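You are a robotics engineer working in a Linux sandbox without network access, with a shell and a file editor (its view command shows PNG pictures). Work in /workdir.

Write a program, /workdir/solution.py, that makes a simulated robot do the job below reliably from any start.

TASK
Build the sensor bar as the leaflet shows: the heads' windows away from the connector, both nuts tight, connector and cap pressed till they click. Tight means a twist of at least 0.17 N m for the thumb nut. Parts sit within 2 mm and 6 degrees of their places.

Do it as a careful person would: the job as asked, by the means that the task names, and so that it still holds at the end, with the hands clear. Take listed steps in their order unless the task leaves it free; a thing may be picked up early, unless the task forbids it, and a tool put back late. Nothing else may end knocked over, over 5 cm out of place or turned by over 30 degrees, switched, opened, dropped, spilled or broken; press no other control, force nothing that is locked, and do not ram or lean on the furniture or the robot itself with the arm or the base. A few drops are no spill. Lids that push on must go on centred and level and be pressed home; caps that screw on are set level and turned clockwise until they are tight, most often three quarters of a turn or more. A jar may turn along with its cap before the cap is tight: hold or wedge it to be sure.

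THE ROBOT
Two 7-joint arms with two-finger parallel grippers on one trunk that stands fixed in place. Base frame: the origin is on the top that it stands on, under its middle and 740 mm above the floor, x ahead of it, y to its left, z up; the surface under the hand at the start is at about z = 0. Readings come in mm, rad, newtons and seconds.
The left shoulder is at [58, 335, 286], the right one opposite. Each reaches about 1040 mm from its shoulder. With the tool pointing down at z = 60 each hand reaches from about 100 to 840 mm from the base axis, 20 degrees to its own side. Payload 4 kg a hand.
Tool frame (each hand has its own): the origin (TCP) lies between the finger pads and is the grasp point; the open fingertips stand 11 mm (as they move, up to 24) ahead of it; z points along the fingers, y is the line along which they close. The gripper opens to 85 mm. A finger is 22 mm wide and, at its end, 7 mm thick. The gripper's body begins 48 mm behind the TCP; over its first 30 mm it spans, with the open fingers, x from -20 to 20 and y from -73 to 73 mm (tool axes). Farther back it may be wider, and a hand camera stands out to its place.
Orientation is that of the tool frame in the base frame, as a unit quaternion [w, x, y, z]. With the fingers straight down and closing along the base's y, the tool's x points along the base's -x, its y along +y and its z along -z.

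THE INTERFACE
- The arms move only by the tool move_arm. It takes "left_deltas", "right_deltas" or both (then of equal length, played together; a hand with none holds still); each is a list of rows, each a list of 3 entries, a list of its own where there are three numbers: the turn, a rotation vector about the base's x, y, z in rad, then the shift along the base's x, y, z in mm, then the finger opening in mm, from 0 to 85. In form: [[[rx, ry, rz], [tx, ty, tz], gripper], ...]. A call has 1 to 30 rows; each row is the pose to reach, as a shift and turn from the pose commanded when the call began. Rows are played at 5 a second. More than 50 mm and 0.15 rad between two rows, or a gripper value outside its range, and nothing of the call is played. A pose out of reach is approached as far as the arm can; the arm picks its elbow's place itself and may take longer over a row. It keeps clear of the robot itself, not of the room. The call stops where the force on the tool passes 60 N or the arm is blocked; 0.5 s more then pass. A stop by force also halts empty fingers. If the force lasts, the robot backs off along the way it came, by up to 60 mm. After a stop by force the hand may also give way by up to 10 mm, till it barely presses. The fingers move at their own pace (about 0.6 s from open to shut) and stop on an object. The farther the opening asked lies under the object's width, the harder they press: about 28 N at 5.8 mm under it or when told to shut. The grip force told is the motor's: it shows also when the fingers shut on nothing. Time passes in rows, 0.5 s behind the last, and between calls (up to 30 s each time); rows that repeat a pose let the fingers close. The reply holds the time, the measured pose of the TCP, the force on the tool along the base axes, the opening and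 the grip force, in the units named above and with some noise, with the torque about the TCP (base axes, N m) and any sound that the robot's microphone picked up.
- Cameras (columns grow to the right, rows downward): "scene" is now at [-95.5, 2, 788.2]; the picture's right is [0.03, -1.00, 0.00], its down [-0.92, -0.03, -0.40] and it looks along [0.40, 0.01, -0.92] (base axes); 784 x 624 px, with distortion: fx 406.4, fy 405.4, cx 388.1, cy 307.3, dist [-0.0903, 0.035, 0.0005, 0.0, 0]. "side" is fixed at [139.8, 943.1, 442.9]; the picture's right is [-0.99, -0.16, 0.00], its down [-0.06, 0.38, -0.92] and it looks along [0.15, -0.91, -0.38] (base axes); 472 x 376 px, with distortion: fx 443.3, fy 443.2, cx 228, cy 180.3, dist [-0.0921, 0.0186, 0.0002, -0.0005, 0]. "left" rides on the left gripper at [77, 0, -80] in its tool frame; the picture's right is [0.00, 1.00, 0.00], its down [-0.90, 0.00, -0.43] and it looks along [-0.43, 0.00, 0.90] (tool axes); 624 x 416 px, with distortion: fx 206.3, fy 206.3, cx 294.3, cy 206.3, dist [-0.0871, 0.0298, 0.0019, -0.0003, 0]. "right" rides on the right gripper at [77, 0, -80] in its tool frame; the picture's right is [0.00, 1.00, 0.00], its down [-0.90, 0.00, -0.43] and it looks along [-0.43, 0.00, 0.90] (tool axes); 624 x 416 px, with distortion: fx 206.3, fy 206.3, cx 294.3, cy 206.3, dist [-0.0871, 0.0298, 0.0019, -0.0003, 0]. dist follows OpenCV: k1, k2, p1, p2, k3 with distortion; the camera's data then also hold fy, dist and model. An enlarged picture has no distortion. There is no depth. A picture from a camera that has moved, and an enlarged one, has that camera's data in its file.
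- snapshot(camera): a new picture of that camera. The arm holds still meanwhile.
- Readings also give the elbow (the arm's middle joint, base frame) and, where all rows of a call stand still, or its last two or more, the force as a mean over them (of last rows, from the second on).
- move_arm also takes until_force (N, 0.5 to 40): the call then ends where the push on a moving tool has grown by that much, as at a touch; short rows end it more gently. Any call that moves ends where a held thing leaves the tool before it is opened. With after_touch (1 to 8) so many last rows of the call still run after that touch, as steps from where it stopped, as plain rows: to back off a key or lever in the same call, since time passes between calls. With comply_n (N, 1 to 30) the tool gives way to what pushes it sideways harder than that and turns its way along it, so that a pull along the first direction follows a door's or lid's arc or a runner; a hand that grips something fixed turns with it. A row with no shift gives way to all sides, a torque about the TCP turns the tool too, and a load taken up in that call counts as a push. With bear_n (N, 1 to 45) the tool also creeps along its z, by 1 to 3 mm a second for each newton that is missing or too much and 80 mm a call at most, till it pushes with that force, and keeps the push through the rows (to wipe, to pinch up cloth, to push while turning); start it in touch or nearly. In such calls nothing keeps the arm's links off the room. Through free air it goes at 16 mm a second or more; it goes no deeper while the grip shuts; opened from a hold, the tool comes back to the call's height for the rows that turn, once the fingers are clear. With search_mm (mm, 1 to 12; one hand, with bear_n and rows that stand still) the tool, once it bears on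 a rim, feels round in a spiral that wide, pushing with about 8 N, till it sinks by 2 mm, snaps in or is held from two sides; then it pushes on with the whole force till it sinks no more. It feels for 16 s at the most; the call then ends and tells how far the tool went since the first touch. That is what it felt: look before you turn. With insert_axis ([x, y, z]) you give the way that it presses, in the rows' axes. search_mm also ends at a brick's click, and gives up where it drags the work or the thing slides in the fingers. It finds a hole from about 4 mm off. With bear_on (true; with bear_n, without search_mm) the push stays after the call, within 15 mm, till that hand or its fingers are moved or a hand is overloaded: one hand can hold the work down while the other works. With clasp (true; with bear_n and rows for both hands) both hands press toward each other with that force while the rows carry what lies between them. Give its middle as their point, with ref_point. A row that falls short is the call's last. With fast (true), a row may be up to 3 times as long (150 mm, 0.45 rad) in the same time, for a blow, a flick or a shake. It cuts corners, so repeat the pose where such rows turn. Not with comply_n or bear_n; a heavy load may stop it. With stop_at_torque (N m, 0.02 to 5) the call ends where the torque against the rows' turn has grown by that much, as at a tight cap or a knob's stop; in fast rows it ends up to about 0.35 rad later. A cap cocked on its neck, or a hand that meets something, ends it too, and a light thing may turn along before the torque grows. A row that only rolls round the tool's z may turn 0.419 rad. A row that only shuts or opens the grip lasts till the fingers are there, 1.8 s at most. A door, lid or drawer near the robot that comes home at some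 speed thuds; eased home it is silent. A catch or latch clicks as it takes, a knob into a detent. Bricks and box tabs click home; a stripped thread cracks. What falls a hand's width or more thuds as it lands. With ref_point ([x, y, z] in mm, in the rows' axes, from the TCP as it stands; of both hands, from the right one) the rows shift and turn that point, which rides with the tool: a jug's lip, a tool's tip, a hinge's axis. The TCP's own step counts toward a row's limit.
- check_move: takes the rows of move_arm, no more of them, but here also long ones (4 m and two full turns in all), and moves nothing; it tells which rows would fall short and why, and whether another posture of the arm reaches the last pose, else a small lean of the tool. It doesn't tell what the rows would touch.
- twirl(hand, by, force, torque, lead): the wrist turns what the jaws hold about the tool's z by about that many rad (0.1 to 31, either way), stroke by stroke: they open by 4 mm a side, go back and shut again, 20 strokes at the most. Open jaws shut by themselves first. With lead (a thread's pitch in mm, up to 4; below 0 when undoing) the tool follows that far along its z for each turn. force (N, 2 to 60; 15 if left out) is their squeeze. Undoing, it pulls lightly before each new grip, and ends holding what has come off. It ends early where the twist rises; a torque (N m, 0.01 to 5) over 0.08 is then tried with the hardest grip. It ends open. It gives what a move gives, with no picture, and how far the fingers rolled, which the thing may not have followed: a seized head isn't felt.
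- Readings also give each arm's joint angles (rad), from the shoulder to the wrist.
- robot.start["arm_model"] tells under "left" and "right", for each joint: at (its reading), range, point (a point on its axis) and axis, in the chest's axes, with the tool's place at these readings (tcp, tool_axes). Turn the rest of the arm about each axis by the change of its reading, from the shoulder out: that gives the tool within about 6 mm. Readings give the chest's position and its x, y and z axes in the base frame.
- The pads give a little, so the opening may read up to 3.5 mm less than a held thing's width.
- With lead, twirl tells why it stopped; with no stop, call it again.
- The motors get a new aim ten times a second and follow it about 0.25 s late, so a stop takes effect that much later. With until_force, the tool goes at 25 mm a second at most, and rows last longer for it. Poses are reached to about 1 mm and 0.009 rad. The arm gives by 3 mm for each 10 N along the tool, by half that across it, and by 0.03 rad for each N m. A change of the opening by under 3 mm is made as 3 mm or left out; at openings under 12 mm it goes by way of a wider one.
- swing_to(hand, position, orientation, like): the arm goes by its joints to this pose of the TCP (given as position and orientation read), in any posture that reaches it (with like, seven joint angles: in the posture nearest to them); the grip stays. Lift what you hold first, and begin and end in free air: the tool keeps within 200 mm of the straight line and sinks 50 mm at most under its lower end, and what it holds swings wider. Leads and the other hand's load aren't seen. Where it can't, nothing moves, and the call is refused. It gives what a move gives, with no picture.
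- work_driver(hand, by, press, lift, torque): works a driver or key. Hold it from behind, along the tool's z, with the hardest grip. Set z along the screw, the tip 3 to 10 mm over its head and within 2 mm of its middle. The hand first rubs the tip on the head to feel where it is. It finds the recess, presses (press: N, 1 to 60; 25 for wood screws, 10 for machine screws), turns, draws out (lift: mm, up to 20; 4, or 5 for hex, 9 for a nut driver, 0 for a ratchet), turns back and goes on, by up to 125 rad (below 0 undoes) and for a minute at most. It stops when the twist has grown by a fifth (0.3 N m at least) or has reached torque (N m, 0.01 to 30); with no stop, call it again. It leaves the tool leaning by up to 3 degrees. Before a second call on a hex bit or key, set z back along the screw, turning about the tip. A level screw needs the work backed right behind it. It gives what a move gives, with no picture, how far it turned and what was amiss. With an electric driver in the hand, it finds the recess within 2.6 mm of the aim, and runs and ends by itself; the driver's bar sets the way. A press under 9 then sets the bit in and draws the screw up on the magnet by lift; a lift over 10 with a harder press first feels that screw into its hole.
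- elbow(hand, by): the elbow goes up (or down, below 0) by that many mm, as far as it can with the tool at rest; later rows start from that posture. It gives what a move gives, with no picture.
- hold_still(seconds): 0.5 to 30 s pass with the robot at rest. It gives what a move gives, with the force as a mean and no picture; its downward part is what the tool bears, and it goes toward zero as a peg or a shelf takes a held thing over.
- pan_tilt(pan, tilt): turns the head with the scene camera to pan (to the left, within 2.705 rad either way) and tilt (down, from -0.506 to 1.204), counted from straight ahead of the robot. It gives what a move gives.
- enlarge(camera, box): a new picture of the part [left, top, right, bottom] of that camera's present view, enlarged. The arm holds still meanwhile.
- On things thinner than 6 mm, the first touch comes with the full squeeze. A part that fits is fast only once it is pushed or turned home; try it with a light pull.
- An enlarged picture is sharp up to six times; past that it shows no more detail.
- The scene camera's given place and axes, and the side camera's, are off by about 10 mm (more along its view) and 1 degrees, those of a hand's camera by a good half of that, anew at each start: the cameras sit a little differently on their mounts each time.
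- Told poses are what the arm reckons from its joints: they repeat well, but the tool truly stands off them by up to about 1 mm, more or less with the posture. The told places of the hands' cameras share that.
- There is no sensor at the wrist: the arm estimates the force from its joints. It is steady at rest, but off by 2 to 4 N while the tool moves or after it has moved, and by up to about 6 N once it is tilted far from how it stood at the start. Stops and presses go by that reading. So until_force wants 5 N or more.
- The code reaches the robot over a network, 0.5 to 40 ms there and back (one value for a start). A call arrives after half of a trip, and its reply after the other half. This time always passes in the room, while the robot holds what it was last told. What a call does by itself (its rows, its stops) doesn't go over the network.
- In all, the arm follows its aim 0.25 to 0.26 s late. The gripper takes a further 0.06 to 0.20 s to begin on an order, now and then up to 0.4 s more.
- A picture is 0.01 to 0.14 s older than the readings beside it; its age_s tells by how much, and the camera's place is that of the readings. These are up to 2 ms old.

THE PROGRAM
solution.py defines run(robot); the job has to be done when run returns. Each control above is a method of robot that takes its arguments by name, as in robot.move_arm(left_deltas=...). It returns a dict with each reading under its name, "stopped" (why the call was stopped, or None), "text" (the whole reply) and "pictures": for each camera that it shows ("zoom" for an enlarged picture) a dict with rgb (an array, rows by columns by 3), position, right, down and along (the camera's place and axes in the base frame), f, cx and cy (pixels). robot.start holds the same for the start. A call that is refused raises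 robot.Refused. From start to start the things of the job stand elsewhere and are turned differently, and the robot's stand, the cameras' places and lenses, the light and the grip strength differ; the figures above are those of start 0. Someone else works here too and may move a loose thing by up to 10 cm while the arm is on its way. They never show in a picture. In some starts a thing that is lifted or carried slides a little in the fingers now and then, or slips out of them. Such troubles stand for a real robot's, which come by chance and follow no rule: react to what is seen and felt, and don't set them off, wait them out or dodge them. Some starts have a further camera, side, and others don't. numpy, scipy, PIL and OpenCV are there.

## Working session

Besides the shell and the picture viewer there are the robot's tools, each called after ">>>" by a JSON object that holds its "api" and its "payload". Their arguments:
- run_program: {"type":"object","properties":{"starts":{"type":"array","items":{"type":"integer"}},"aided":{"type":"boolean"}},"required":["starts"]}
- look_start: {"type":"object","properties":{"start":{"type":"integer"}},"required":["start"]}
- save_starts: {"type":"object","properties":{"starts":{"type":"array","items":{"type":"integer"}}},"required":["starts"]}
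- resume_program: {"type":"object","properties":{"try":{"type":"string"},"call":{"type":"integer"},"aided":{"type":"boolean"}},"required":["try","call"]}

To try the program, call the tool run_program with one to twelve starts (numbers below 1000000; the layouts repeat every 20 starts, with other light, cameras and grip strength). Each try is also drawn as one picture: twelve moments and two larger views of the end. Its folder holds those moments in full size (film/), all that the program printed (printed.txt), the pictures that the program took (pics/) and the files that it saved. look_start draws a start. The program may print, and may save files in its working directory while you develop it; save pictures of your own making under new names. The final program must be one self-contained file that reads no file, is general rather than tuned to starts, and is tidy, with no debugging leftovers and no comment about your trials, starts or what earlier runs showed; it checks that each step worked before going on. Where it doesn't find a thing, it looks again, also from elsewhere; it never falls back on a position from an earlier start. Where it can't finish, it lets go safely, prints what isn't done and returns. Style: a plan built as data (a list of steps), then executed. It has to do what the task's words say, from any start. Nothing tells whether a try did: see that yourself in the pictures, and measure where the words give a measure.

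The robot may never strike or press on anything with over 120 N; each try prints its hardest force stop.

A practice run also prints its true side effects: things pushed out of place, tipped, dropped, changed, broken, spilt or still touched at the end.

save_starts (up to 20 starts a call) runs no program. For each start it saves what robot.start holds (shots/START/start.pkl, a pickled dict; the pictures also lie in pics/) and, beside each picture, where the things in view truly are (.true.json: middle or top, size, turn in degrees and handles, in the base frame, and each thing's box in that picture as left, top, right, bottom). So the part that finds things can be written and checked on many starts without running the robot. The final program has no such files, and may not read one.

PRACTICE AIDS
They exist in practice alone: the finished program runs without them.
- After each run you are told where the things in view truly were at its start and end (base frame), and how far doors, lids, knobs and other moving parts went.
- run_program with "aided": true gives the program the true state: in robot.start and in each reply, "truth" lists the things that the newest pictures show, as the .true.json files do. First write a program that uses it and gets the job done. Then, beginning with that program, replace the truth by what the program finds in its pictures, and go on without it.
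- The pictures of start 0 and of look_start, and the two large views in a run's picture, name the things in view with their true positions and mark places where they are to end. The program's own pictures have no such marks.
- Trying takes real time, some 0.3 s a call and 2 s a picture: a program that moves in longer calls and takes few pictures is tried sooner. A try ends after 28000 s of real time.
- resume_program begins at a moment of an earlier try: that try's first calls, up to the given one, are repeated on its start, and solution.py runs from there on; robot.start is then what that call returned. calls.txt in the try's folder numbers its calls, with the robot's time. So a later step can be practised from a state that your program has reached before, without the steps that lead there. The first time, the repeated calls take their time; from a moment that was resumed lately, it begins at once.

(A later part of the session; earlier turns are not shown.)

View /workdir/v/c.png

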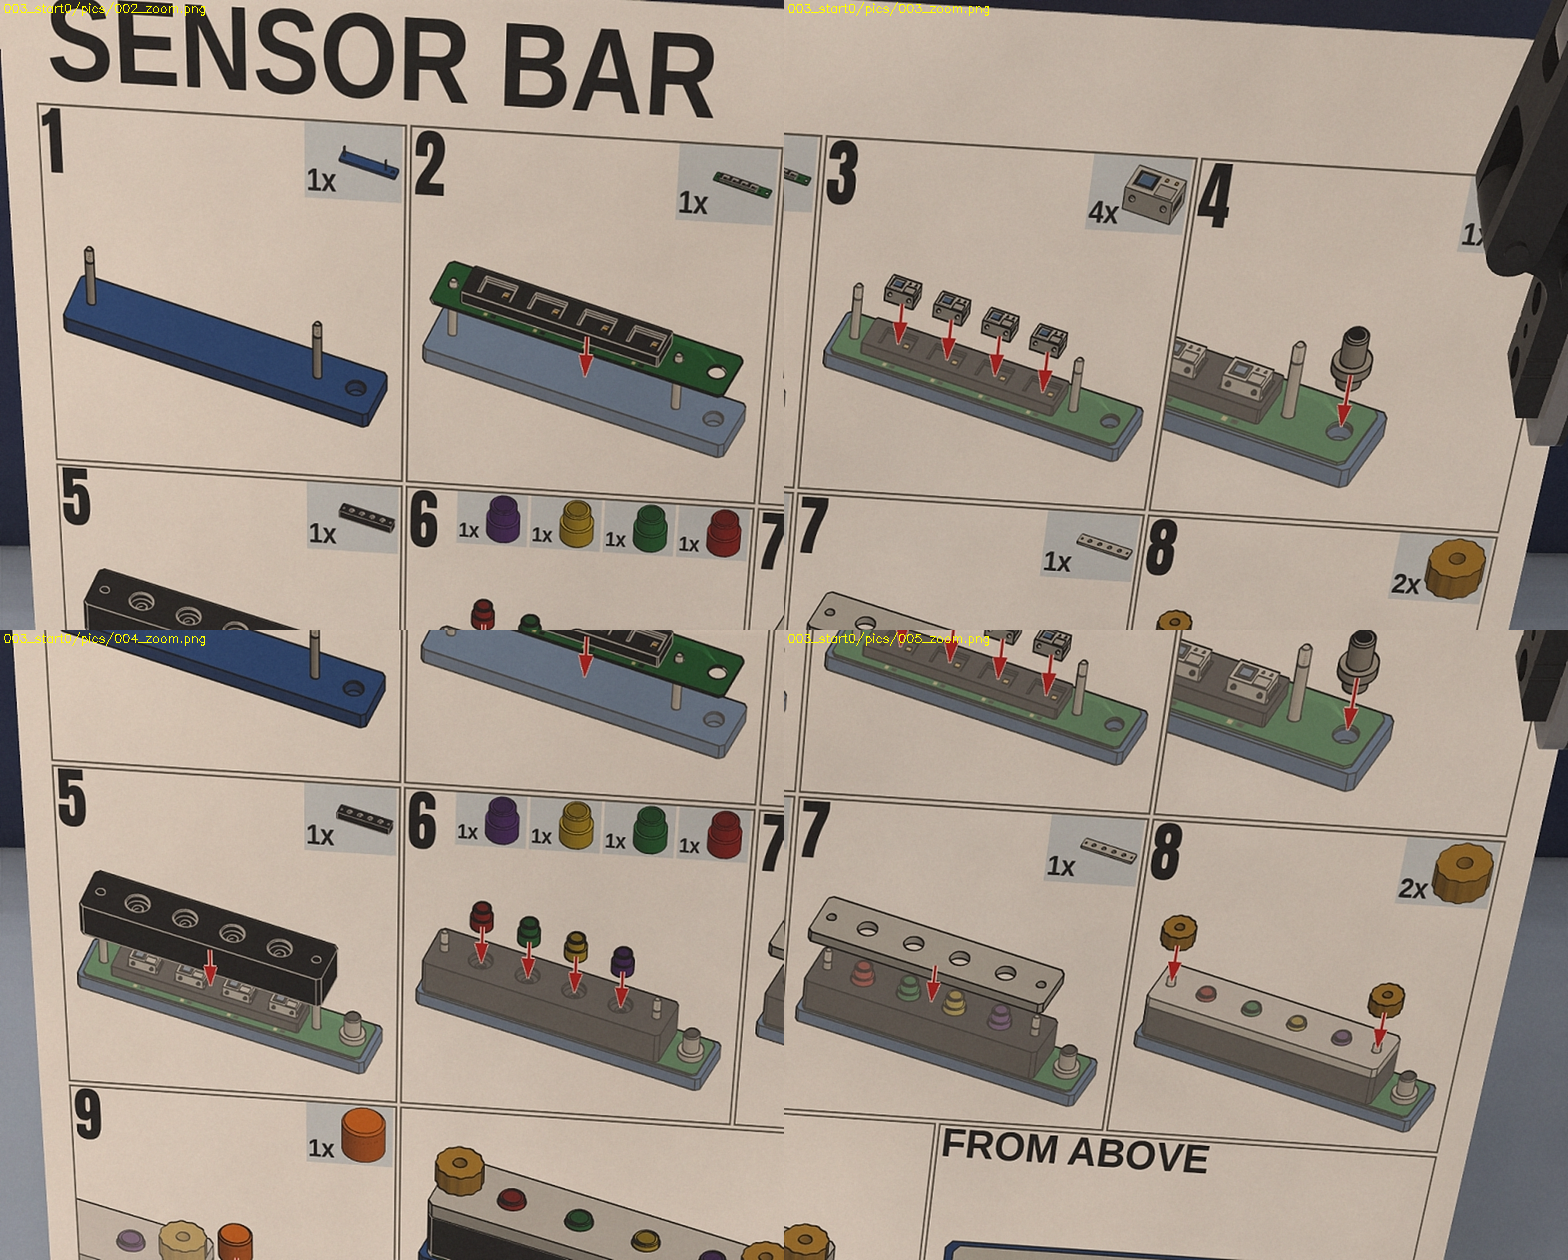

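View /workdir/v/d.png

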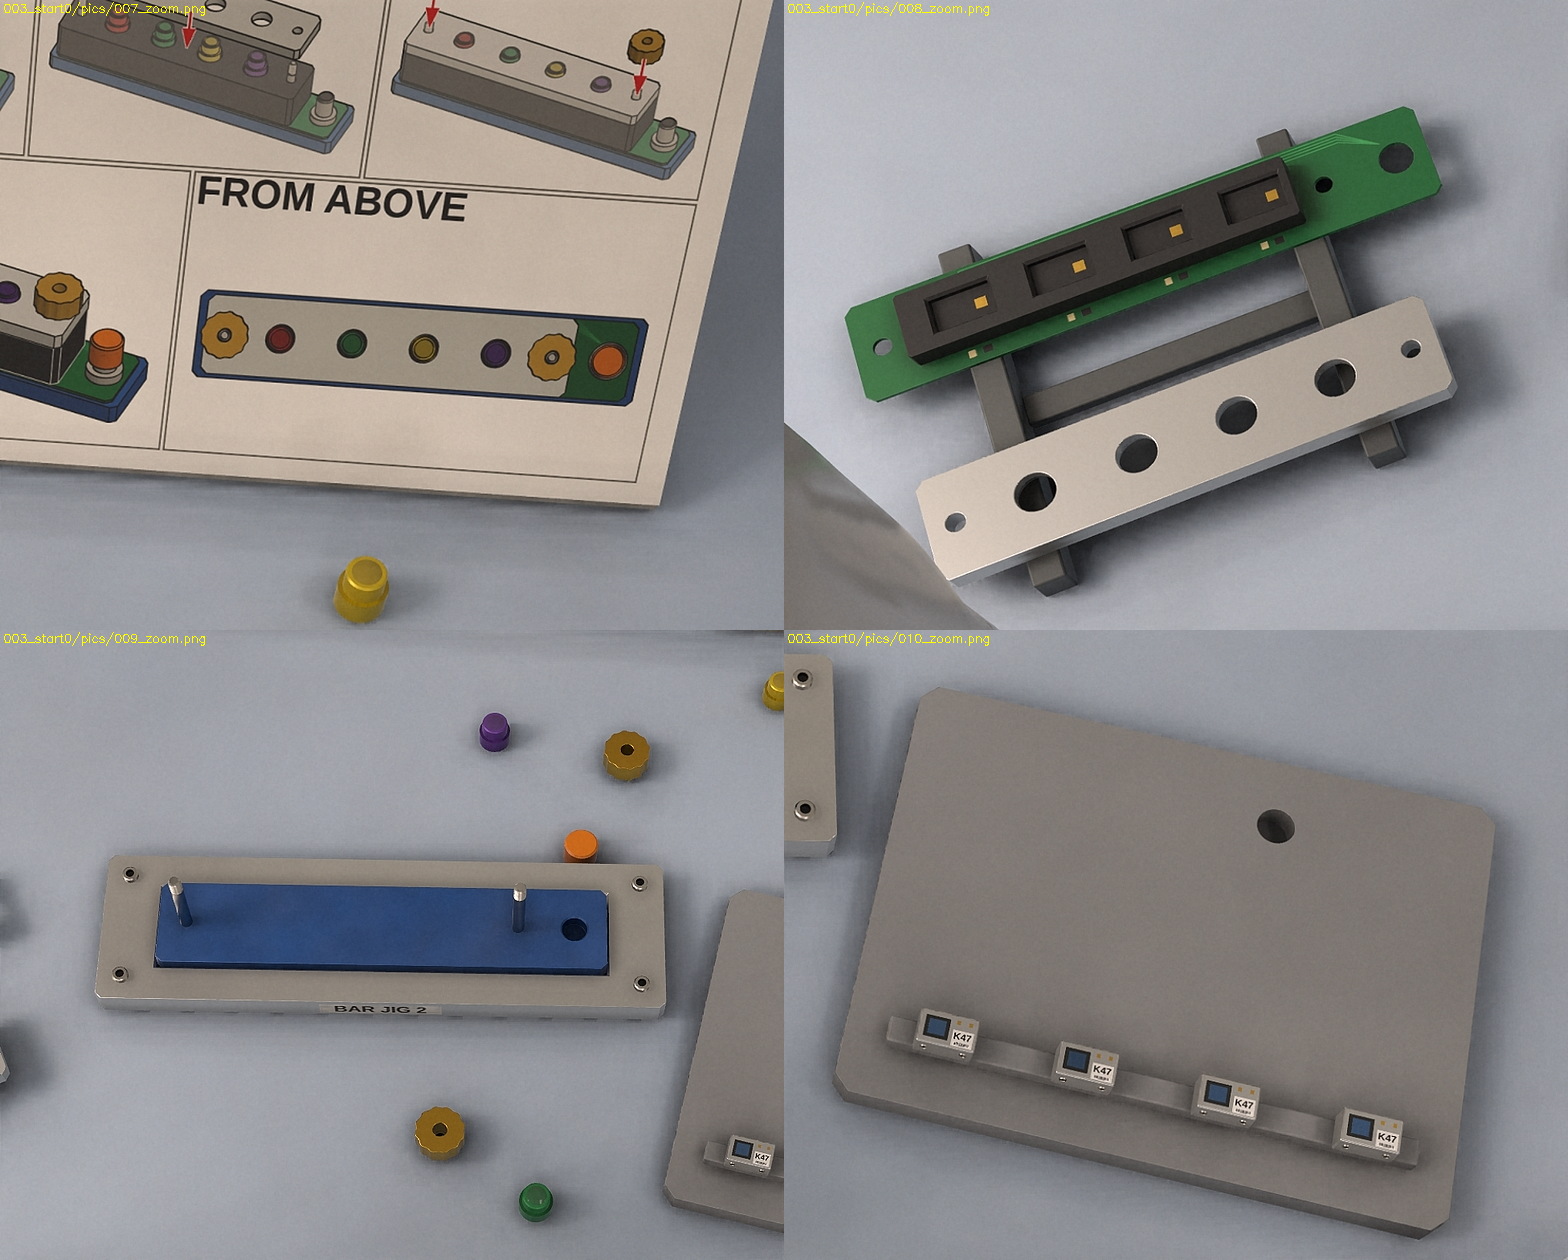

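View /workdir/v/b.png

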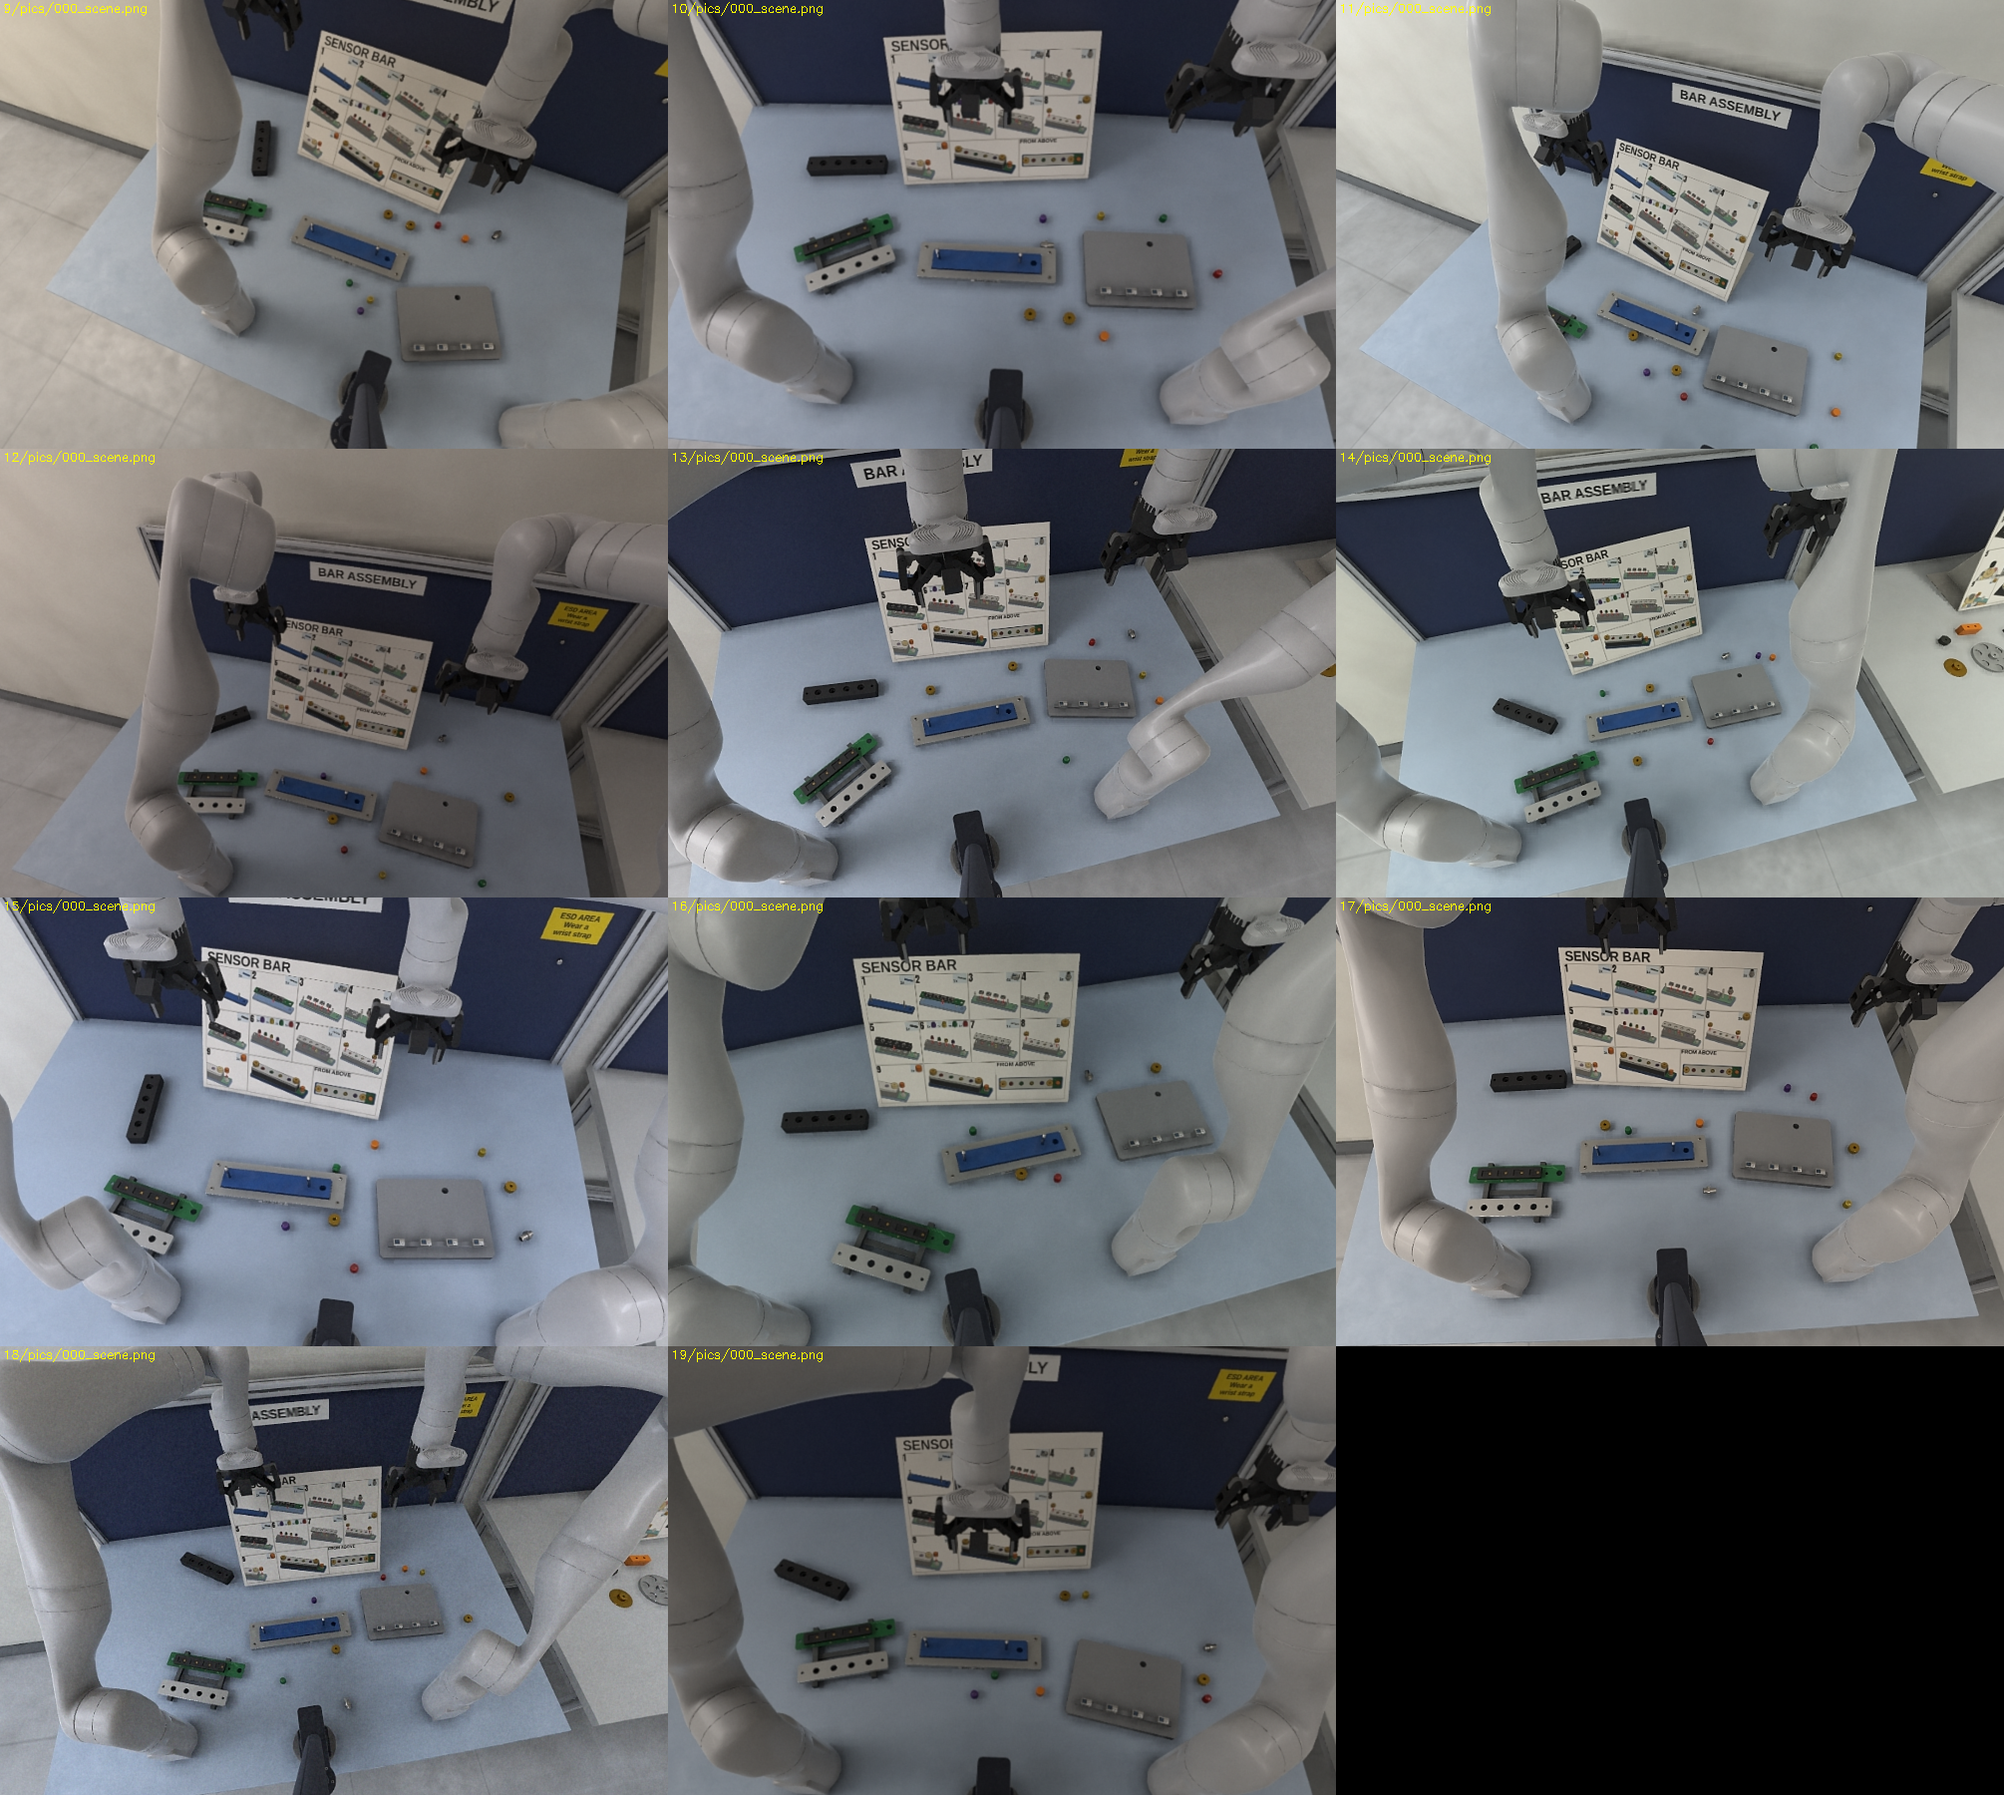

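```bash
cd /workdir; cat > dump.py <<'EOF'
import json,glob,pickle,numpy as np
for s in range(20):
    T={}
    for f in glob.glob(f'shots/{s}/pics/*.true.json'):
        for t in json.load(open(f))['things']:
            T[(t['name'],tuple(t['centre']))]=t
    st=pickle.load(open(f'shots/{s}/start.pkl','rb'))
    print('==',s,list(st['pictures']),st['head pan, tilt'],'L',st['left_position'],st['left_orientation'],st['left_joint angles'],'\n   R',st['right_position'],st['right_orientation'],st['right_joint angles'], 'chest',st['chest position'], st['pictures']['scene']['position'], st['pictures']['scene']['f'], st['pictures']['left']['f'],st['pictures']['right']['f'],st['pictures']['left']['rgb'].shape)
    print('   ','; '.join(f"{t['name']} {[int(c) for c in t['centre']]} {t['yaw']:.0f}/{t['tilt']}" for k,t in sorted(T.items())))
EOF
python3 dump.py
```

```text
== 0 ['scene', 'right', 'left', 'side'] [0.031, 1.164] L [490.9, 232.7, 268.6] [-0.001, 0.001, 1.0, 0.0] [-0.333, 0.483, -0.852, 1.531, 0.37, 1.3, 2.581] 
   R [480.8, -253.5, 307.8] [0.001, 0.0, 1.0, 0.001] [-0.546, 0.536, -1.185, 1.484, 0.497, 1.454, 2.494] chest [-0.0, 0.1, 285.8] [-95.5   2.  788.2] 406.4 206.3 206.3 (416, 624, 3)
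    circuit board [286, 346, 17] -65/0; connector cap [367, -49, 7] 179/0; cover plate [212, 317, 16] -65/0; green lens [176, -27, 8] 98/0; leaflet [611, -48, 133] -94/0; light baffle [516, 384, 12] -63/0; purple lens [437, -4, 8] -10/0; red lens [459, -377, 8] -130/0; round connector [110, -402, 10] 4/90; sensor head [161, -272, 24] -103/0; sensor head [172, -223, 24] -103/0; sensor head [184, -174, 24] -103/0; sensor head [195, -126, 24] -103/0; thumb nut [209, 19, 7] -9/0; thumb nut [423, -73, 7] 135/0; yellow lens [466, -155, 8] 59/0
== 1 ['scene', 'right', 'left', 'side'] [-0.024, 1.18] L [431.3, 161.3, 292.5] [0.001, -0.002, 1.0, 0.0] [-0.079, 0.33, -0.688, 1.59, 0.216, 1.299, 2.498] 
   R [495.3, -224.8, 288.6] [0.001, 0.0, 1.0, 0.0] [-0.424, 0.576, -1.117, 1.463, 0.52, 1.421, 2.438] chest [0.0, -0.0, 285.8] [-97.   -1.5 787.1] 356.3 206.3 206.3 (416, 624, 3)
    circuit board [317, 358, 17] -110/0; connector cap [447, -240, 7] -8/0; cover plate [243, 389, 16] -110/0; green lens [169, -77, 8] 89/0; leaflet [598, -63, 133] -98/0; light baffle [507, 415, 12] -166/0; purple lens [328, -436, 8] -130/0; red lens [397, -53, 8] -117/0; round connector [415, -1, 10] -125/90; sensor head [158, -318, 24] -98/0; sensor head [165, -269, 24] -98/0; sensor head [173, -219, 24] -98/0; sensor head [180, -170, 24] -98/0; thumb nut [213, 92, 7] -139/0; thumb nut [435, 57, 7] 10/0; yellow lens [469, -350, 8] -18/0
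== 2 ['scene', 'right', 'left', 'side'] [0.108, 1.082] L [388.4, 246.4, 325.3] [0.0, 0.0, 1.0, 0.0] [-0.819, 0.564, -1.686, 1.693, 0.562, 1.527, 2.227] 
   R [536.3, -86.9, 280.1] [0.0, -0.001, 1.0, 0.001] [0.176, 0.627, -0.572, 1.161, 0.325, 1.44, 2.442] chest [-0.1, -0.2, 285.8] [-89.    7.6 793.7] 357.8 206.3 206.3 (416, 624, 3)
    circuit board [348, 443, 17] -86/0; connector cap [187, -352, 7] -73/0; cover plate [267, 443, 16] -86/0; green lens [386, 78, 8] 66/0; leaflet [623, 97, 133] -90/0; light baffle [465, 495, 12] 63/0; purple lens [448, -137, 8] -39/0; red lens [468, -248, 8] -103/0; round connector [152, 109, 10] 20/90; sensor head [210, -122, 24] -88/0; sensor head [212, -172, 24] -88/0; sensor head [214, -222, 24] -88/0; sensor head [216, -272, 24] -88/0; thumb nut [230, 80, 7] -129/0; thumb nut [399, -381, 7] 6/0; yellow lens [193, -33, 8] 11/0
== 3 ['scene', 'right', 'left', 'side'] [0.068, 1.059] L [374.3, -33.6, 250.6] [0.0, 0.0, 1.0, -0.001] [0.723, 0.464, -0.204, 1.45, 0.096, 1.236, 2.204] 
   R [460.5, -496.0, 246.2] [0.0, -0.001, 1.0, 0.0] [0.105, 0.4, 0.712, 1.648, -0.276, 1.197, -2.47] chest [-0.2, 0.1, 285.7] [-86.9   5.  795.4] 351.4 206.3 206.3 (416, 624, 3)
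    bar base [315, 50, 34] -90/0; circuit board [263, 313, 17] -75/0; connector cap [333, -420, 7] -116/0; cover plate [185, 297, 16] -75/0; green lens [197, -379, 8] 132/0; light baffle [416, 296, 12] 38/0; purple lens [160, -253, 8] 156/0; red lens [452, -12, 8] 60/0; round connector [383, 67, 10] -33/90; sensor head [283, -316, 24] -92/0; sensor head [285, -266, 24] -92/0; sensor head [286, -216, 24] -92/0; sensor head [288, -166, 24] -92/0; thumb nut [210, 76, 7] -56/0; thumb nut [480, -286, 7] 131/0; yellow lens [397, -70, 8] 36/0
== 4 ['scene', 'right', 'left', 'side'] [0.3, 1.061] L [409.9, 357.2, 290.8] [0.001, 0.0, 1.0, 0.0] [-2.246, -0.752, -1.299, 1.752, -0.721, 1.618, -2.145] 
   R [374.7, 23.6, 351.4] [-0.001, -0.001, 1.0, -0.001] [0.876, 0.389, 0.058, 1.227, -0.023, 1.529, 2.321] chest [-0.0, -0.1, 285.7] [-90.2  21.6 795.2] 335.3 206.3 206.3 (416, 624, 3)
    bar base [315, 250, 34] -90/0; circuit board [214, 480, 17] -102/0; connector cap [161, -147, 7] -162/0; cover plate [137, 502, 16] -102/0; green lens [239, -224, 8] -74/0; light baffle [470, 552, 12] -148/0; purple lens [383, -230, 8] -142/0; red lens [474, -15, 8] -35/0; round connector [462, 179, 10] -147/90; sensor head [245, -93, 24] -93/0; sensor head [247, -43, 24] -93/0; sensor head [249, 7, 24] -93/0; sensor head [251, 57, 24] -93/0; thumb nut [192, 258, 7] -125/0; thumb nut [368, 208, 7] -58/0; yellow lens [462, 31, 8] 115/0
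== 5 ['scene', 'right', 'left', 'side'] [-0.023, 1.082] L [456.9, 53.5, 256.0] [0.0, 0.0, 1.0, 0.0] [0.342, 0.494, -0.421, 1.422, 0.204, 1.269, 2.361] 
   R [361.6, -283.0, 348.2] [0.0, -0.002, 1.0, -0.001] [1.998, -0.55, 1.197, 1.766, 0.51, 1.593, 2.299] chest [-0.2, -0.1, 285.8] [-88.6  -1.7 793.8] 404.1 206.3 206.3 (416, 624, 3)
    circuit board [331, 335, 17] -77/0; connector cap [492, -324, 7] 99/0; cover plate [252, 321, 16] -77/0; green lens [368, 13, 8] 35/0; leaflet [629, -38, 133] -94/0; light baffle [497, 318, 12] -78/0; purple lens [167, -148, 8] 83/0; red lens [162, -184, 8] 61/0; round connector [468, -287, 10] 115/90; sensor head [267, -229, 24] -87/0; sensor head [270, -279, 24] -87/0; sensor head [273, -329, 24] -87/0; sensor head [276, -379, 24] -87/0; thumb nut [446, -146, 7] -86/0; thumb nut [459, -202, 7] 155/0; yellow lens [302, -483, 8] 157/0
== 6 ['scene', 'right', 'left', 'side'] [0.112, 1.201] L [436.1, 146.4, 299.9] [0.0, -0.001, 1.0, 0.0] [-0.019, 0.347, -0.66, 1.539, 0.218, 1.33, 2.477] 
   R [451.9, -302.4, 321.9] [0.0, 0.001, 1.0, 0.0] [-0.81, 0.585, -1.471, 1.552, 0.581, 1.532, 2.471] chest [-0.1, -0.1, 285.7] [-99.    6.8 785.9] 338.0 206.3 206.3 (416, 624, 3)
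    bar base [315, 50, 34] -90/0; circuit board [353, 322, 17] -84/0; connector cap [361, -419, 7] 121/0; cover plate [273, 318, 16] -84/0; green lens [258, -31, 8] 119/0; light baffle [161, 200, 12] 77/0; purple lens [164, -207, 8] -166/0; red lens [451, -16, 8] -169/0; round connector [393, -36, 10] -55/90; sensor head [254, -202, 24] -87/0; sensor head [257, -252, 24] -87/0; sensor head [260, -302, 24] -87/0; sensor head [263, -352, 24] -87/0; thumb nut [157, -71, 7] -71/0; thumb nut [240, -78, 7] -145/0; yellow lens [438, -164, 8] -127/0
== 7 ['scene', 'right', 'left', 'side'] [-0.548, 1.087] L [374.3, -36.7, 257.6] [0.0, 0.0, 1.0, 0.0] [0.784, 0.459, -0.117, 1.429, 0.054, 1.257, 2.236] 
   R [209.2, -781.0, 290.3] [0.0, 0.0, 1.0, 0.0] [-0.906, 0.438, 0.546, 1.401, -0.227, 1.365, -1.684] chest [0.0, -0.0, 285.9] [-99.4 -37.  793.3] 354.1 206.3 206.3 (416, 624, 3)
    circuit board [241, 78, 17] -64/0; connector cap [466, -573, 7] 90/0; cover plate [167, 48, 16] -64/0; green lens [420, -203, 8] 100/0; light baffle [434, 130, 12] -41/0; plate rest [203, 65, 6] -64/0; purple lens [232, -726, 8] 21/0; red lens [176, -424, 8] -127/0; round connector [523, -533, 10] -70/90; sensor head [246, -591, 24] -90/0; sensor head [247, -541, 24] -90/0; sensor head [247, -491, 24] -90/0; sensor head [247, -441, 24] -90/0; thumb nut [161, -309, 7] -115/0; thumb nut [170, -477, 7] -135/0; yellow lens [438, -455, 8] -112/0
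== 8 ['scene', 'right', 'left', 'side'] [-0.141, 1.093] L [372.4, -51.2, 250.9] [0.0, 0.0, 1.0, 0.0] [0.812, 0.485, -0.112, 1.405, 0.054, 1.253, 2.215] 
   R [364.6, -452.9, 324.8] [-0.001, 0.0, 1.0, 0.001] [-0.019, 0.047, 0.393, 1.758, -0.019, 1.342, -2.726] chest [0.0, -0.0, 285.7] [-90.1  -9.9 793. ] 333.5 206.3 206.3 (416, 624, 3)
    bar base [315, -50, 34] -90/0; circuit board [294, 276, 17] -110/0; connector cap [442, -356, 7] 75/0; cover plate [220, 309, 16] -110/0; green lens [462, -136, 8] 31/0; light baffle [463, 169, 12] 154/0; purple lens [389, -182, 8] -67/0; red lens [222, -232, 8] -137/0; round connector [188, -147, 10] 167/90; sensor head [250, -314, 24] -88/0; sensor head [252, -364, 24] -88/0; sensor head [254, -414, 24] -88/0; sensor head [256, -464, 24] -88/0; thumb nut [167, -47, 7] 38/0; thumb nut [436, -476, 7] 84/0; yellow lens [185, -471, 8] 24/0
== 9 ['scene', 'right', 'left', 'side'] [0.386, 1.171] L [505.1, 413.4, 347.0] [0.0, -0.002, 1.0, -0.001] [0.468, 0.463, 1.077, 1.342, -0.405, 1.569, -2.581] 
   R [374.6, -33.9, 287.7] [0.002, 0.0, 1.0, -0.001] [0.661, 0.319, -0.127, 1.541, 0.045, 1.283, 2.347] chest [-0.2, -0.2, 285.9] [-100.9   24.   787.7] 362.8 206.3 206.3 (416, 624, 3)
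    circuit board [314, 490, 17] -83/0; connector cap [449, -106, 7] -23/0; cover plate [234, 485, 16] -83/0; green lens [228, 116, 8] 135/0; light baffle [515, 490, 12] 23/0; purple lens [174, 68, 8] 65/0; red lens [460, -32, 8] -179/0; round connector [491, -177, 10] 153/90; sensor head [137, -78, 24] -66/0; sensor head [157, -123, 24] -66/0; sensor head [177, -169, 24] -66/0; sensor head [197, -215, 24] -66/0; small parts rack [222, -122, 10] -66/0; thumb nut [431, 32, 7] -176/0; thumb nut [440, 94, 7] -49/0; yellow lens [207, 57, 8] 173/0
== 10 ['scene', 'right', 'left', 'side'] [0.054, 1.127] L [454.4, 69.4, 263.1] [0.0, 0.0, 1.0, -0.001] [0.353, 0.452, -0.351, 1.449, 0.157, 1.269, 2.423] 
   R [375.5, -265.0, 350.0] [0.0, 0.0, 1.0, 0.0] [2.093, -0.529, 1.281, 1.721, 0.506, 1.585, 2.295] chest [0.0, 0.0, 285.7] [-92.5   3.5 790.5] 431.3 206.3 206.3 (416, 624, 3)
    circuit board [358, 359, 17] -63/0; connector cap [171, -184, 7] -93/0; cover plate [284, 327, 16] -63/0; green lens [449, -328, 8] 150/0; leaflet [626, 52, 133] -84/0; light baffle [553, 392, 12] 94/0; purple lens [431, -64, 8] 162/0; red lens [319, -429, 8] 54/0; round connector [365, -73, 10] -94/90; sensor head [259, -187, 24] -89/0; sensor head [260, -237, 24] -89/0; sensor head [261, -287, 24] -89/0; sensor head [262, -337, 24] -89/0; thumb nut [203, -117, 7] 53/0; thumb nut [207, -41, 7] 89/0; yellow lens [446, -190, 8] -46/0
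== 11 ['scene', 'right', 'left', 'side'] [0.436, 0.956] L [419.1, 466.2, 319.8] [0.0, -0.001, 1.0, 0.0] [0.524, 0.3, 1.183, 1.637, -0.281, 1.395, -2.449] 
   R [376.2, -13.8, 315.7] [0.001, 0.0, 1.0, 0.0] [0.749, 0.337, -0.049, 1.421, 0.017, 1.384, 2.342] chest [0.1, 0.0, 285.8] [-85.4  34.8 801.6] 373.2 206.3 206.3 (416, 624, 3)
    circuit board [222, 496, 17] -94/0; connector cap [277, -219, 7] 102/0; cover plate [143, 507, 16] -94/0; green lens [183, -191, 8] -177/0; light baffle [380, 595, 12] -15/0; purple lens [190, 203, 8] 28/0; red lens [173, 102, 8] -103/0; round connector [392, 161, 10] -6/90; sensor head [239, 42, 24] -84/0; sensor head [245, -8, 24] -84/0; sensor head [250, -58, 24] -84/0; sensor head [255, -107, 24] -84/0; small parts rack [307, -27, 10] -84/0; thumb nut [222, 142, 7] -36/0; thumb nut [260, 275, 7] -148/0; yellow lens [416, -199, 8] 2/0
== 12 ['scene', 'right', 'left', 'side'] [0.269, 0.939] L [541.7, 365.5, 285.2] [0.0, 0.0, 1.0, 0.0] [0.489, 0.546, 0.956, 1.395, -0.443, 1.426, -2.681] 
   R [442.4, -125.7, 295.8] [0.0, 0.0, 1.0, 0.0] [0.065, 0.377, -0.611, 1.501, 0.22, 1.332, 2.445] chest [0.2, -0.0, 285.7] [-80.7  21.8 804.7] 346.9 206.3 206.3 (416, 624, 3)
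    circuit board [285, 425, 17] -75/0; connector cap [456, -99, 7] 172/0; cover plate [206, 409, 16] -75/0; green lens [195, -258, 8] -4/0; leaflet [613, 165, 133] -91/0; light baffle [463, 507, 12] 131/0; purple lens [370, 157, 8] 42/0; red lens [192, 57, 8] -62/0; round connector [578, -139, 10] -31/90; sensor head [249, -200, 24] -93/0; sensor head [251, -150, 24] -93/0; sensor head [254, -101, 24] -93/0; sensor head [257, -51, 24] -93/0; thumb nut [257, 102, 7] 153/0; thumb nut [432, -324, 7] -142/0; yellow lens [158, -39, 8] 129/0
== 13 ['scene', 'right', 'left', 'side'] [-0.211, 1.127] L [373.3, -43.1, 353.2] [-0.001, 0.0, 1.0, 0.0] [0.632, 0.459, -0.415, 1.155, 0.178, 1.562, 2.133] 
   R [384.5, -384.0, 328.9] [0.0, 0.0, 1.0, 0.0] [1.866, -0.724, 1.199, 1.761, 0.67, 1.665, 2.44] chest [-0.1, 0.2, 285.7] [-93.8 -14.2 790.6] 368.4 206.3 206.3 (416, 624, 3)
    circuit board [259, 274, 17] -58/0; connector cap [271, -531, 7] 40/0; cover plate [189, 236, 16] -58/0; green lens [168, -248, 8] 83/0; light baffle [462, 255, 12] 85/0; purple lens [191, -487, 8] -70/0; red lens [483, -421, 8] 78/0; round connector [489, -541, 10] -179/90; sensor head [270, -423, 24] -103/0; sensor head [281, -375, 24] -103/0; sensor head [292, -326, 24] -103/0; sensor head [303, -277, 24] -103/0; small parts rack [345, -364, 10] -103/0; thumb nut [420, 32, 7] 40/0; thumb nut [448, -188, 7] -116/0; yellow lens [353, -518, 8] -76/0
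== 14 ['scene', 'right', 'left', 'side'] [-0.206, 1.134] L [369.1, 73.0, 330.1] [0.0, 0.0, 1.0, 0.0] [0.473, 0.237, -0.283, 1.522, 0.066, 1.391, 2.382] 
   R [461.9, -428.0, 354.1] [0.001, -0.001, 1.0, 0.0] [0.618, 0.436, 1.335, 1.456, -0.424, 1.574, -2.449] chest [-0.2, 0.1, 285.7] [-94.4 -13.7 790.1] 325.4 206.3 206.3 (416, 624, 3)
    bar base [315, -50, 34] -90/0; circuit board [209, 182, 17] -81/0; connector cap [433, -486, 7] 172/0; cover plate [130, 173, 16] -81/0; green lens [417, 35, 8] 39/0; light baffle [390, 253, 12] 56/0; purple lens [448, -445, 8] -167/0; red lens [207, -220, 8] 178/0; round connector [466, -345, 10] -67/90; sensor head [269, -257, 24] -90/0; sensor head [270, -407, 24] -90/0; sensor head [270, -357, 24] -90/0; sensor head [270, -307, 24] -90/0; thumb nut [195, -22, 7] -109/0; thumb nut [403, -99, 7] -9/0; yellow lens [176, -486, 8] 169/0
== 15 ['scene', 'right', 'left', 'side'] [0.134, 1.068] L [454.6, 298.6, 314.8] [0.001, -0.001, 1.0, -0.001] [-0.761, 0.496, -1.3, 1.564, 0.478, 1.449, 2.574] 
   R [454.5, -70.5, 265.4] [0.0, 0.0, 1.0, 0.0] [0.305, 0.461, -0.426, 1.443, 0.194, 1.279, 2.395] chest [-0.1, 0.1, 285.8] [-88.2   9.7 794.7] 433.7 206.3 206.3 (416, 624, 3)
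    circuit board [252, 395, 17] -102/0; connector cap [441, -42, 7] 175/0; cover plate [174, 417, 16] -102/0; green lens [369, 34, 8] 80/90; leaflet [630, 153, 133] -96/0; light baffle [473, 485, 12] -174/0; purple lens [228, 117, 8] 123/0; red lens [160, -24, 8] -161/0; round connector [265, -353, 10] 124/90; sensor head [215, -102, 24] -83/0; sensor head [221, -152, 24] -83/0; sensor head [227, -201, 24] -83/0; sensor head [232, -251, 24] -83/0; thumb nut [252, 24, 7] -22/0; thumb nut [372, -330, 7] 124/0; yellow lens [452, -275, 8] -112/0
== 16 ['scene', 'right', 'left', 'side'] [-0.234, 1.136] L [539.5, -67.1, 333.3] [0.0, -0.002, 1.0, 0.0] [0.705, 0.862, 0.07, 0.44, -0.054, 1.841, 2.466] 
   R [434.6, -545.9, 256.2] [0.0, 0.0, 1.0, 0.0] [-0.117, 0.365, 0.572, 1.627, -0.208, 1.213, -2.409] chest [0.1, -0.0, 285.8] [-95.  -15.5 789.9] 431.1 206.3 206.3 (416, 624, 3)
    circuit board [203, 98, 17] -120/0; connector cap [161, -542, 7] 92/0; cover plate [137, 143, 16] -120/0; green lens [387, -85, 8] -33/0; leaflet [551, -120, 133] -102/0; light baffle [485, 222, 12] -101/0; purple lens [164, -466, 8] 117/0; red lens [238, -228, 8] -143/0; round connector [469, -373, 10] 2/90; sensor head [265, -550, 24] -92/0; sensor head [266, -500, 24] -92/0; sensor head [268, -450, 24] -92/0; sensor head [270, -400, 24] -92/0; thumb nut [262, -158, 7] 29/0; thumb nut [457, -537, 7] 10/0; yellow lens [205, -588, 8] -133/0
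== 17 ['scene', 'right', 'left', 'side'] [-0.037, 1.152] L [542.0, 39.7, 349.1] [0.0, -0.002, 1.0, 0.0] [0.443, 0.651, -0.241, 0.817, 0.147, 1.686, 2.519] 
   R [443.7, -407.7, 259.6] [0.0, -0.001, 1.0, 0.0] [0.607, 0.372, 1.11, 1.758, -0.353, 1.232, -2.545] chest [0.1, -0.1, 285.8] [-93.4  -2.4 786.6] 406.9 206.3 206.3 (416, 624, 3)
    circuit board [279, 330, 17] -92/0; connector cap [390, -82, 7] 1/0; cover plate [200, 337, 16] -92/0; green lens [380, 83, 8] -177/0; leaflet [597, -1, 133] -96/0; light baffle [534, 328, 12] -90/0; purple lens [479, -303, 8] -130/0; red lens [451, -362, 8] -35/0; round connector [220, -89, 10] -92/90; sensor head [244, -328, 24] -99/0; sensor head [252, -278, 24] -99/0; sensor head [260, -229, 24] -99/0; sensor head [268, -180, 24] -99/0; thumb nut [306, -425, 7] 47/0; thumb nut [395, 136, 7] 117/0; yellow lens [174, -380, 8] -84/0
== 18 ['scene', 'right', 'left', 'side'] [-0.164, 1.105] L [576.4, 71.4, 249.0] [0.0, -0.001, 1.0, 0.0] [0.244, 0.74, -0.485, 1.035, 0.323, 1.436, 2.48] 
   R [454.4, -297.9, 298.3] [-0.001, 0.0, 1.0, 0.0] [-0.789, 0.663, -1.52, 1.602, 0.661, 1.515, 2.381] chest [0.0, -0.1, 285.6] [-91.3 -11.4 792.2] 317.5 206.3 206.3 (416, 624, 3)
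    circuit board [247, 262, 17] -108/0; connector cap [482, -350, 7] -21/0; cover plate [173, 292, 16] -108/0; green lens [175, 61, 8] 71/0; leaflet [586, -61, 133] -91/0; light baffle [577, 267, 12] 54/0; purple lens [408, -52, 8] -122/0; red lens [459, -274, 8] -4/0; round connector [89, -95, 10] 9/90; sensor head [272, -371, 24] -93/0; sensor head [274, -321, 24] -93/0; sensor head [276, -271, 24] -93/0; sensor head [278, -221, 24] -93/0; thumb nut [241, -90, 7] 168/0; thumb nut [279, -485, 7] -124/0; yellow lens [460, -401, 8] 53/0
== 19 ['scene', 'right', 'left', 'side'] [0.037, 1.061] L [375.2, 30.2, 269.3] [0.0, -0.001, 1.0, 0.0] [0.745, 0.335, -0.016, 1.573, 0.005, 1.234, 2.377] 
   R [456.1, -430.7, 269.0] [0.001, 0.0, 1.0, 0.0] [0.536, 0.417, 1.127, 1.686, -0.391, 1.288, -2.471] chest [-0.2, 0.0, 285.7] [-87.    2.7 795.2] 422.7 206.3 206.3 (416, 624, 3)
    bar base [315, 50, 34] -90/0; circuit board [341, 328, 17] -77/0; connector cap [229, -87, 7] 84/0; cover plate [262, 316, 16] -77/0; green lens [261, 5, 8] -144/0; light baffle [483, 440, 12] 69/0; purple lens [218, 44, 8] 105/0; red lens [224, -427, 8] 134/0; round connector [341, -457, 10] -76/90; sensor head [170, -321, 24] -103/0; sensor head [181, -272, 24] -103/0; sensor head [192, -223, 24] -103/0; sensor head [203, -174, 24] -103/0; thumb nut [265, -427, 7] -96/0; thumb nut [461, -147, 7] -121/0; yellow lens [467, -195, 8] -117/0
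```

```bash
cd /workdir; python3 - <<'EOF'
import json,glob
seen={}
for f in glob.glob('shots/*/pics/*.true.json'):
    for t in json.load(open(f))['things']:
        seen.setdefault(t['name'],t)
for t in seen.values(): print(t)
EOF
cat > dev.py <<'EOF'
import numpy as np, pickle, time, cv2
from scipy.spatial.transform import Rotation as Rot
def quatR(q): return Rot.from_quat([q[1],q[2],q[3],q[0]]).as_matrix()
DOWN=np.diag([-1.,1,-1])
def Rz(a): return Rot.from_rotvec([0,0,a]).as_matrix()
def down(yaw,tilt=0): return Rz(np.radians(yaw))@DOWN@Rot.from_rotvec([0,np.radians(tilt),0]).as_matrix()
class D:
    def __init__(s,robot):
        s.r=robot; s.st=dict(robot.start); s.g={'left':85,'right':85}; s.log=[]
    def upd(s,r):
        s.st.update(r); return r
    def pose(s,h): return np.array(s.st[h+'_position']),quatR(s.st[h+'_orientation'])
    def move(s,h,p=None,R=None,g=None,step=45,**kw):
        p0,R0=s.pose(h)
        p=p0 if p is None else np.array(p,float); R=R0 if R is None else R
        if g is not None: s.g[h]=g
        rv=Rot.from_matrix(R@R0.T).as_rotvec(); d=p-p0
        n=int(max(1,np.ceil(np.linalg.norm(d)/step),np.ceil(np.linalg.norm(rv)/0.14)))
        m=min(n,30)
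        rows=[[list(rv*(i+1)/n),list(d*(i+1)/n),s.g[h]] for i in range(m)]
        t=time.time()
        r=s.upd(s.r.move_arm(**{h+'_deltas':rows},**kw))
        print('move',h,p.round(1),'->',s.st[h+'_position'],'ang err',np.round(np.degrees(Rot.from_matrix(R@s.pose(h)[1].T).as_rotvec()),2),r['stopped'],'F',s.st[h+'_force'],'op',s.st[h+'_opening'],'q',s.st[h+'_joint angles'],'pics',list(r.get('pictures',{})),'%.1fs'%(time.time()-t))
        if m<n and not r['stopped']: return s.move(h,p,R,None,step,**kw)
        return r
    def zoom(s,h,box,tag=''):
        t=time.time()
        r=s.r.enlarge(camera=h,box=box); z=r['pictures']['zoom']
        s.log.append(dict(tag=tag,cam=h,pic=z,pose=s.pose(h) if h in s.g else None,truth=r.get('truth')))
        print('zoom',tag,z['rgb'].shape,z['f'],z['cx'],z['cy'],'%.1fs'%(time.time()-t))
        return z
    def save(s,name): pickle.dump(s.log,open(name,'wb'))
EOF
cat > solution.py <<'EOF'
import sys; sys.path.insert(0,'/workdir')
from dev import *
def run(robot):
    d=D(robot)
    r=d.move('right',[315,-50,150],down(0))
    print(r['text']); print(r.keys())
    d.zoom('right',[0,0,624,416],'a')
    d.zoom('right',[200,60,512,268],'a')
    r=d.move('right',[315,50,110],down(90))
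    d.zoom('right',[0,0,624,416],'b')
    d.zoom('right',[200,20,400,280],'b')
    r=d.move('right',[315,50,110],down(0))
    d.zoom('right',[100,60,500,300],'b')
    r=d.move('right',[315,50,110],down(-90))
    d.zoom('right',[200,20,400,280],'b')
    t=time.time(); r=robot.snapshot(camera='right'); print(r.keys(),time.time()-t)
    r=robot.check_move(right_deltas=[[[0,0,0],[-200,-450,-80],85]]); print(r)
    d.save('log1.pkl')
EOF
```

```text
{'name': 'circuit board', 'centre': [263.0, 313.0, 17.0], 'size': [214.0, 40.0, 10.0], 'yaw': -75.0, 'tilt': 0, 'foot_top_z': [12.0, 22.0], 'box': [313, 199, 395, 228]}
{'name': 'light baffle', 'centre': [416.0, 296.0, 12.0], 'size': [184.0, 40.0, 24.0], 'yaw': 38.0, 'tilt': 0, 'foot_top_z': [0.0, 24.0], 'box': [319, 238, 375, 308]}
{'name': 'cover plate', 'centre': [185.0, 297.0, 16.0], 'size': [184.0, 40.0, 8.0], 'yaw': -75.0, 'tilt': 0, 'foot_top_z': [12.0, 20.0], 'box': [314, 170, 385, 197]}
{'name': 'sensor head', 'centre': [288.0, -166.0, 24.0], 'size': [21.0, 13.0, 10.0], 'yaw': -92.0, 'tilt': 0, 'foot_top_z': [19.0, 29.0], 'box': [166, 203, 175, 209]}
{'name': 'red lens', 'centre': [452.0, -12.0, 8.0], 'size': [16.0, 16.0, 16.0], 'yaw': 60.0, 'tilt': 0, 'foot_top_z': [0.0, 16.0], 'box': [221, 273, 227, 279]}
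{'name': 'green lens', 'centre': [197.0, -379.0, 8.0], 'size': [16.0, 16.0, 16.0], 'yaw': 132.0, 'tilt': 0, 'foot_top_z': [0.0, 16.0], 'box': [94, 165, 101, 171]}
{'name': 'yellow lens', 'centre': [397.0, -70.0, 8.0], 'size': [16.0, 16.0, 16.0], 'yaw': 36.0, 'tilt': 0, 'foot_top_z': [0.0, 16.0]}
{'name': 'purple lens', 'centre': [160.0, -253.0, 8.0], 'size': [16.0, 16.0, 16.0], 'yaw': 156.0, 'tilt': 0, 'foot_top_z': [0.0, 16.0], 'box': [142, 155, 148, 162]}
{'name': 'thumb nut', 'centre': [210.0, 76.0, 7.0], 'size': [24.0, 24.0, 14.0], 'yaw': -56.0, 'tilt': 0, 'foot_top_z': [0.0, 14.0]}
{'name': 'round connector', 'centre': [383.0, 67.0, 10.0], 'size': [19.0, 19.0, 28.0], 'yaw': -33.0, 'tilt': 90, 'foot_top_z': [0.0, 19.0], 'box': [253, 246, 262, 257]}
{'name': 'connector cap', 'centre': [333.0, -420.0, 7.0], 'size': [17.0, 17.0, 14.0], 'yaw': -116.0, 'tilt': 0, 'foot_top_z': [0.0, 14.0], 'box': [70, 213, 78, 220]}
{'name': 'bar base', 'centre': [315.0, 50.0, 34.0], 'size': [222.0, 44.0, 51.0], 'yaw': -90.0, 'tilt': 0, 'foot_top_z': [9.0, 60.0], 'box': [248, 216, 297, 237]}
{'name': 'leaflet', 'centre': [629.0, -38.0, 133.0], 'size': [420.0, 193.0, 265.0], 'yaw': -94.0, 'tilt': 0, 'foot_top_z': [0.0, 265.0], 'box': [305, 88, 433, 297]}
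{'name': 'small parts rack', 'centre': [222.0, -122.0, 10.0], 'size': [220.0, 170.0, 19.0], 'yaw': -66.0, 'tilt': 0, 'foot_top_z': [0.0, 19.0], 'box': [185, 235, 303, 346]}
{'name': 'plate rest', 'centre': [203.0, 65.0, 6.0], 'size': [132.0, 140.0, 12.0], 'yaw': -64.0, 'tilt': 0, 'foot_top_z': [0.0, 12.0], 'box': [182, 127, 196, 139]}
```

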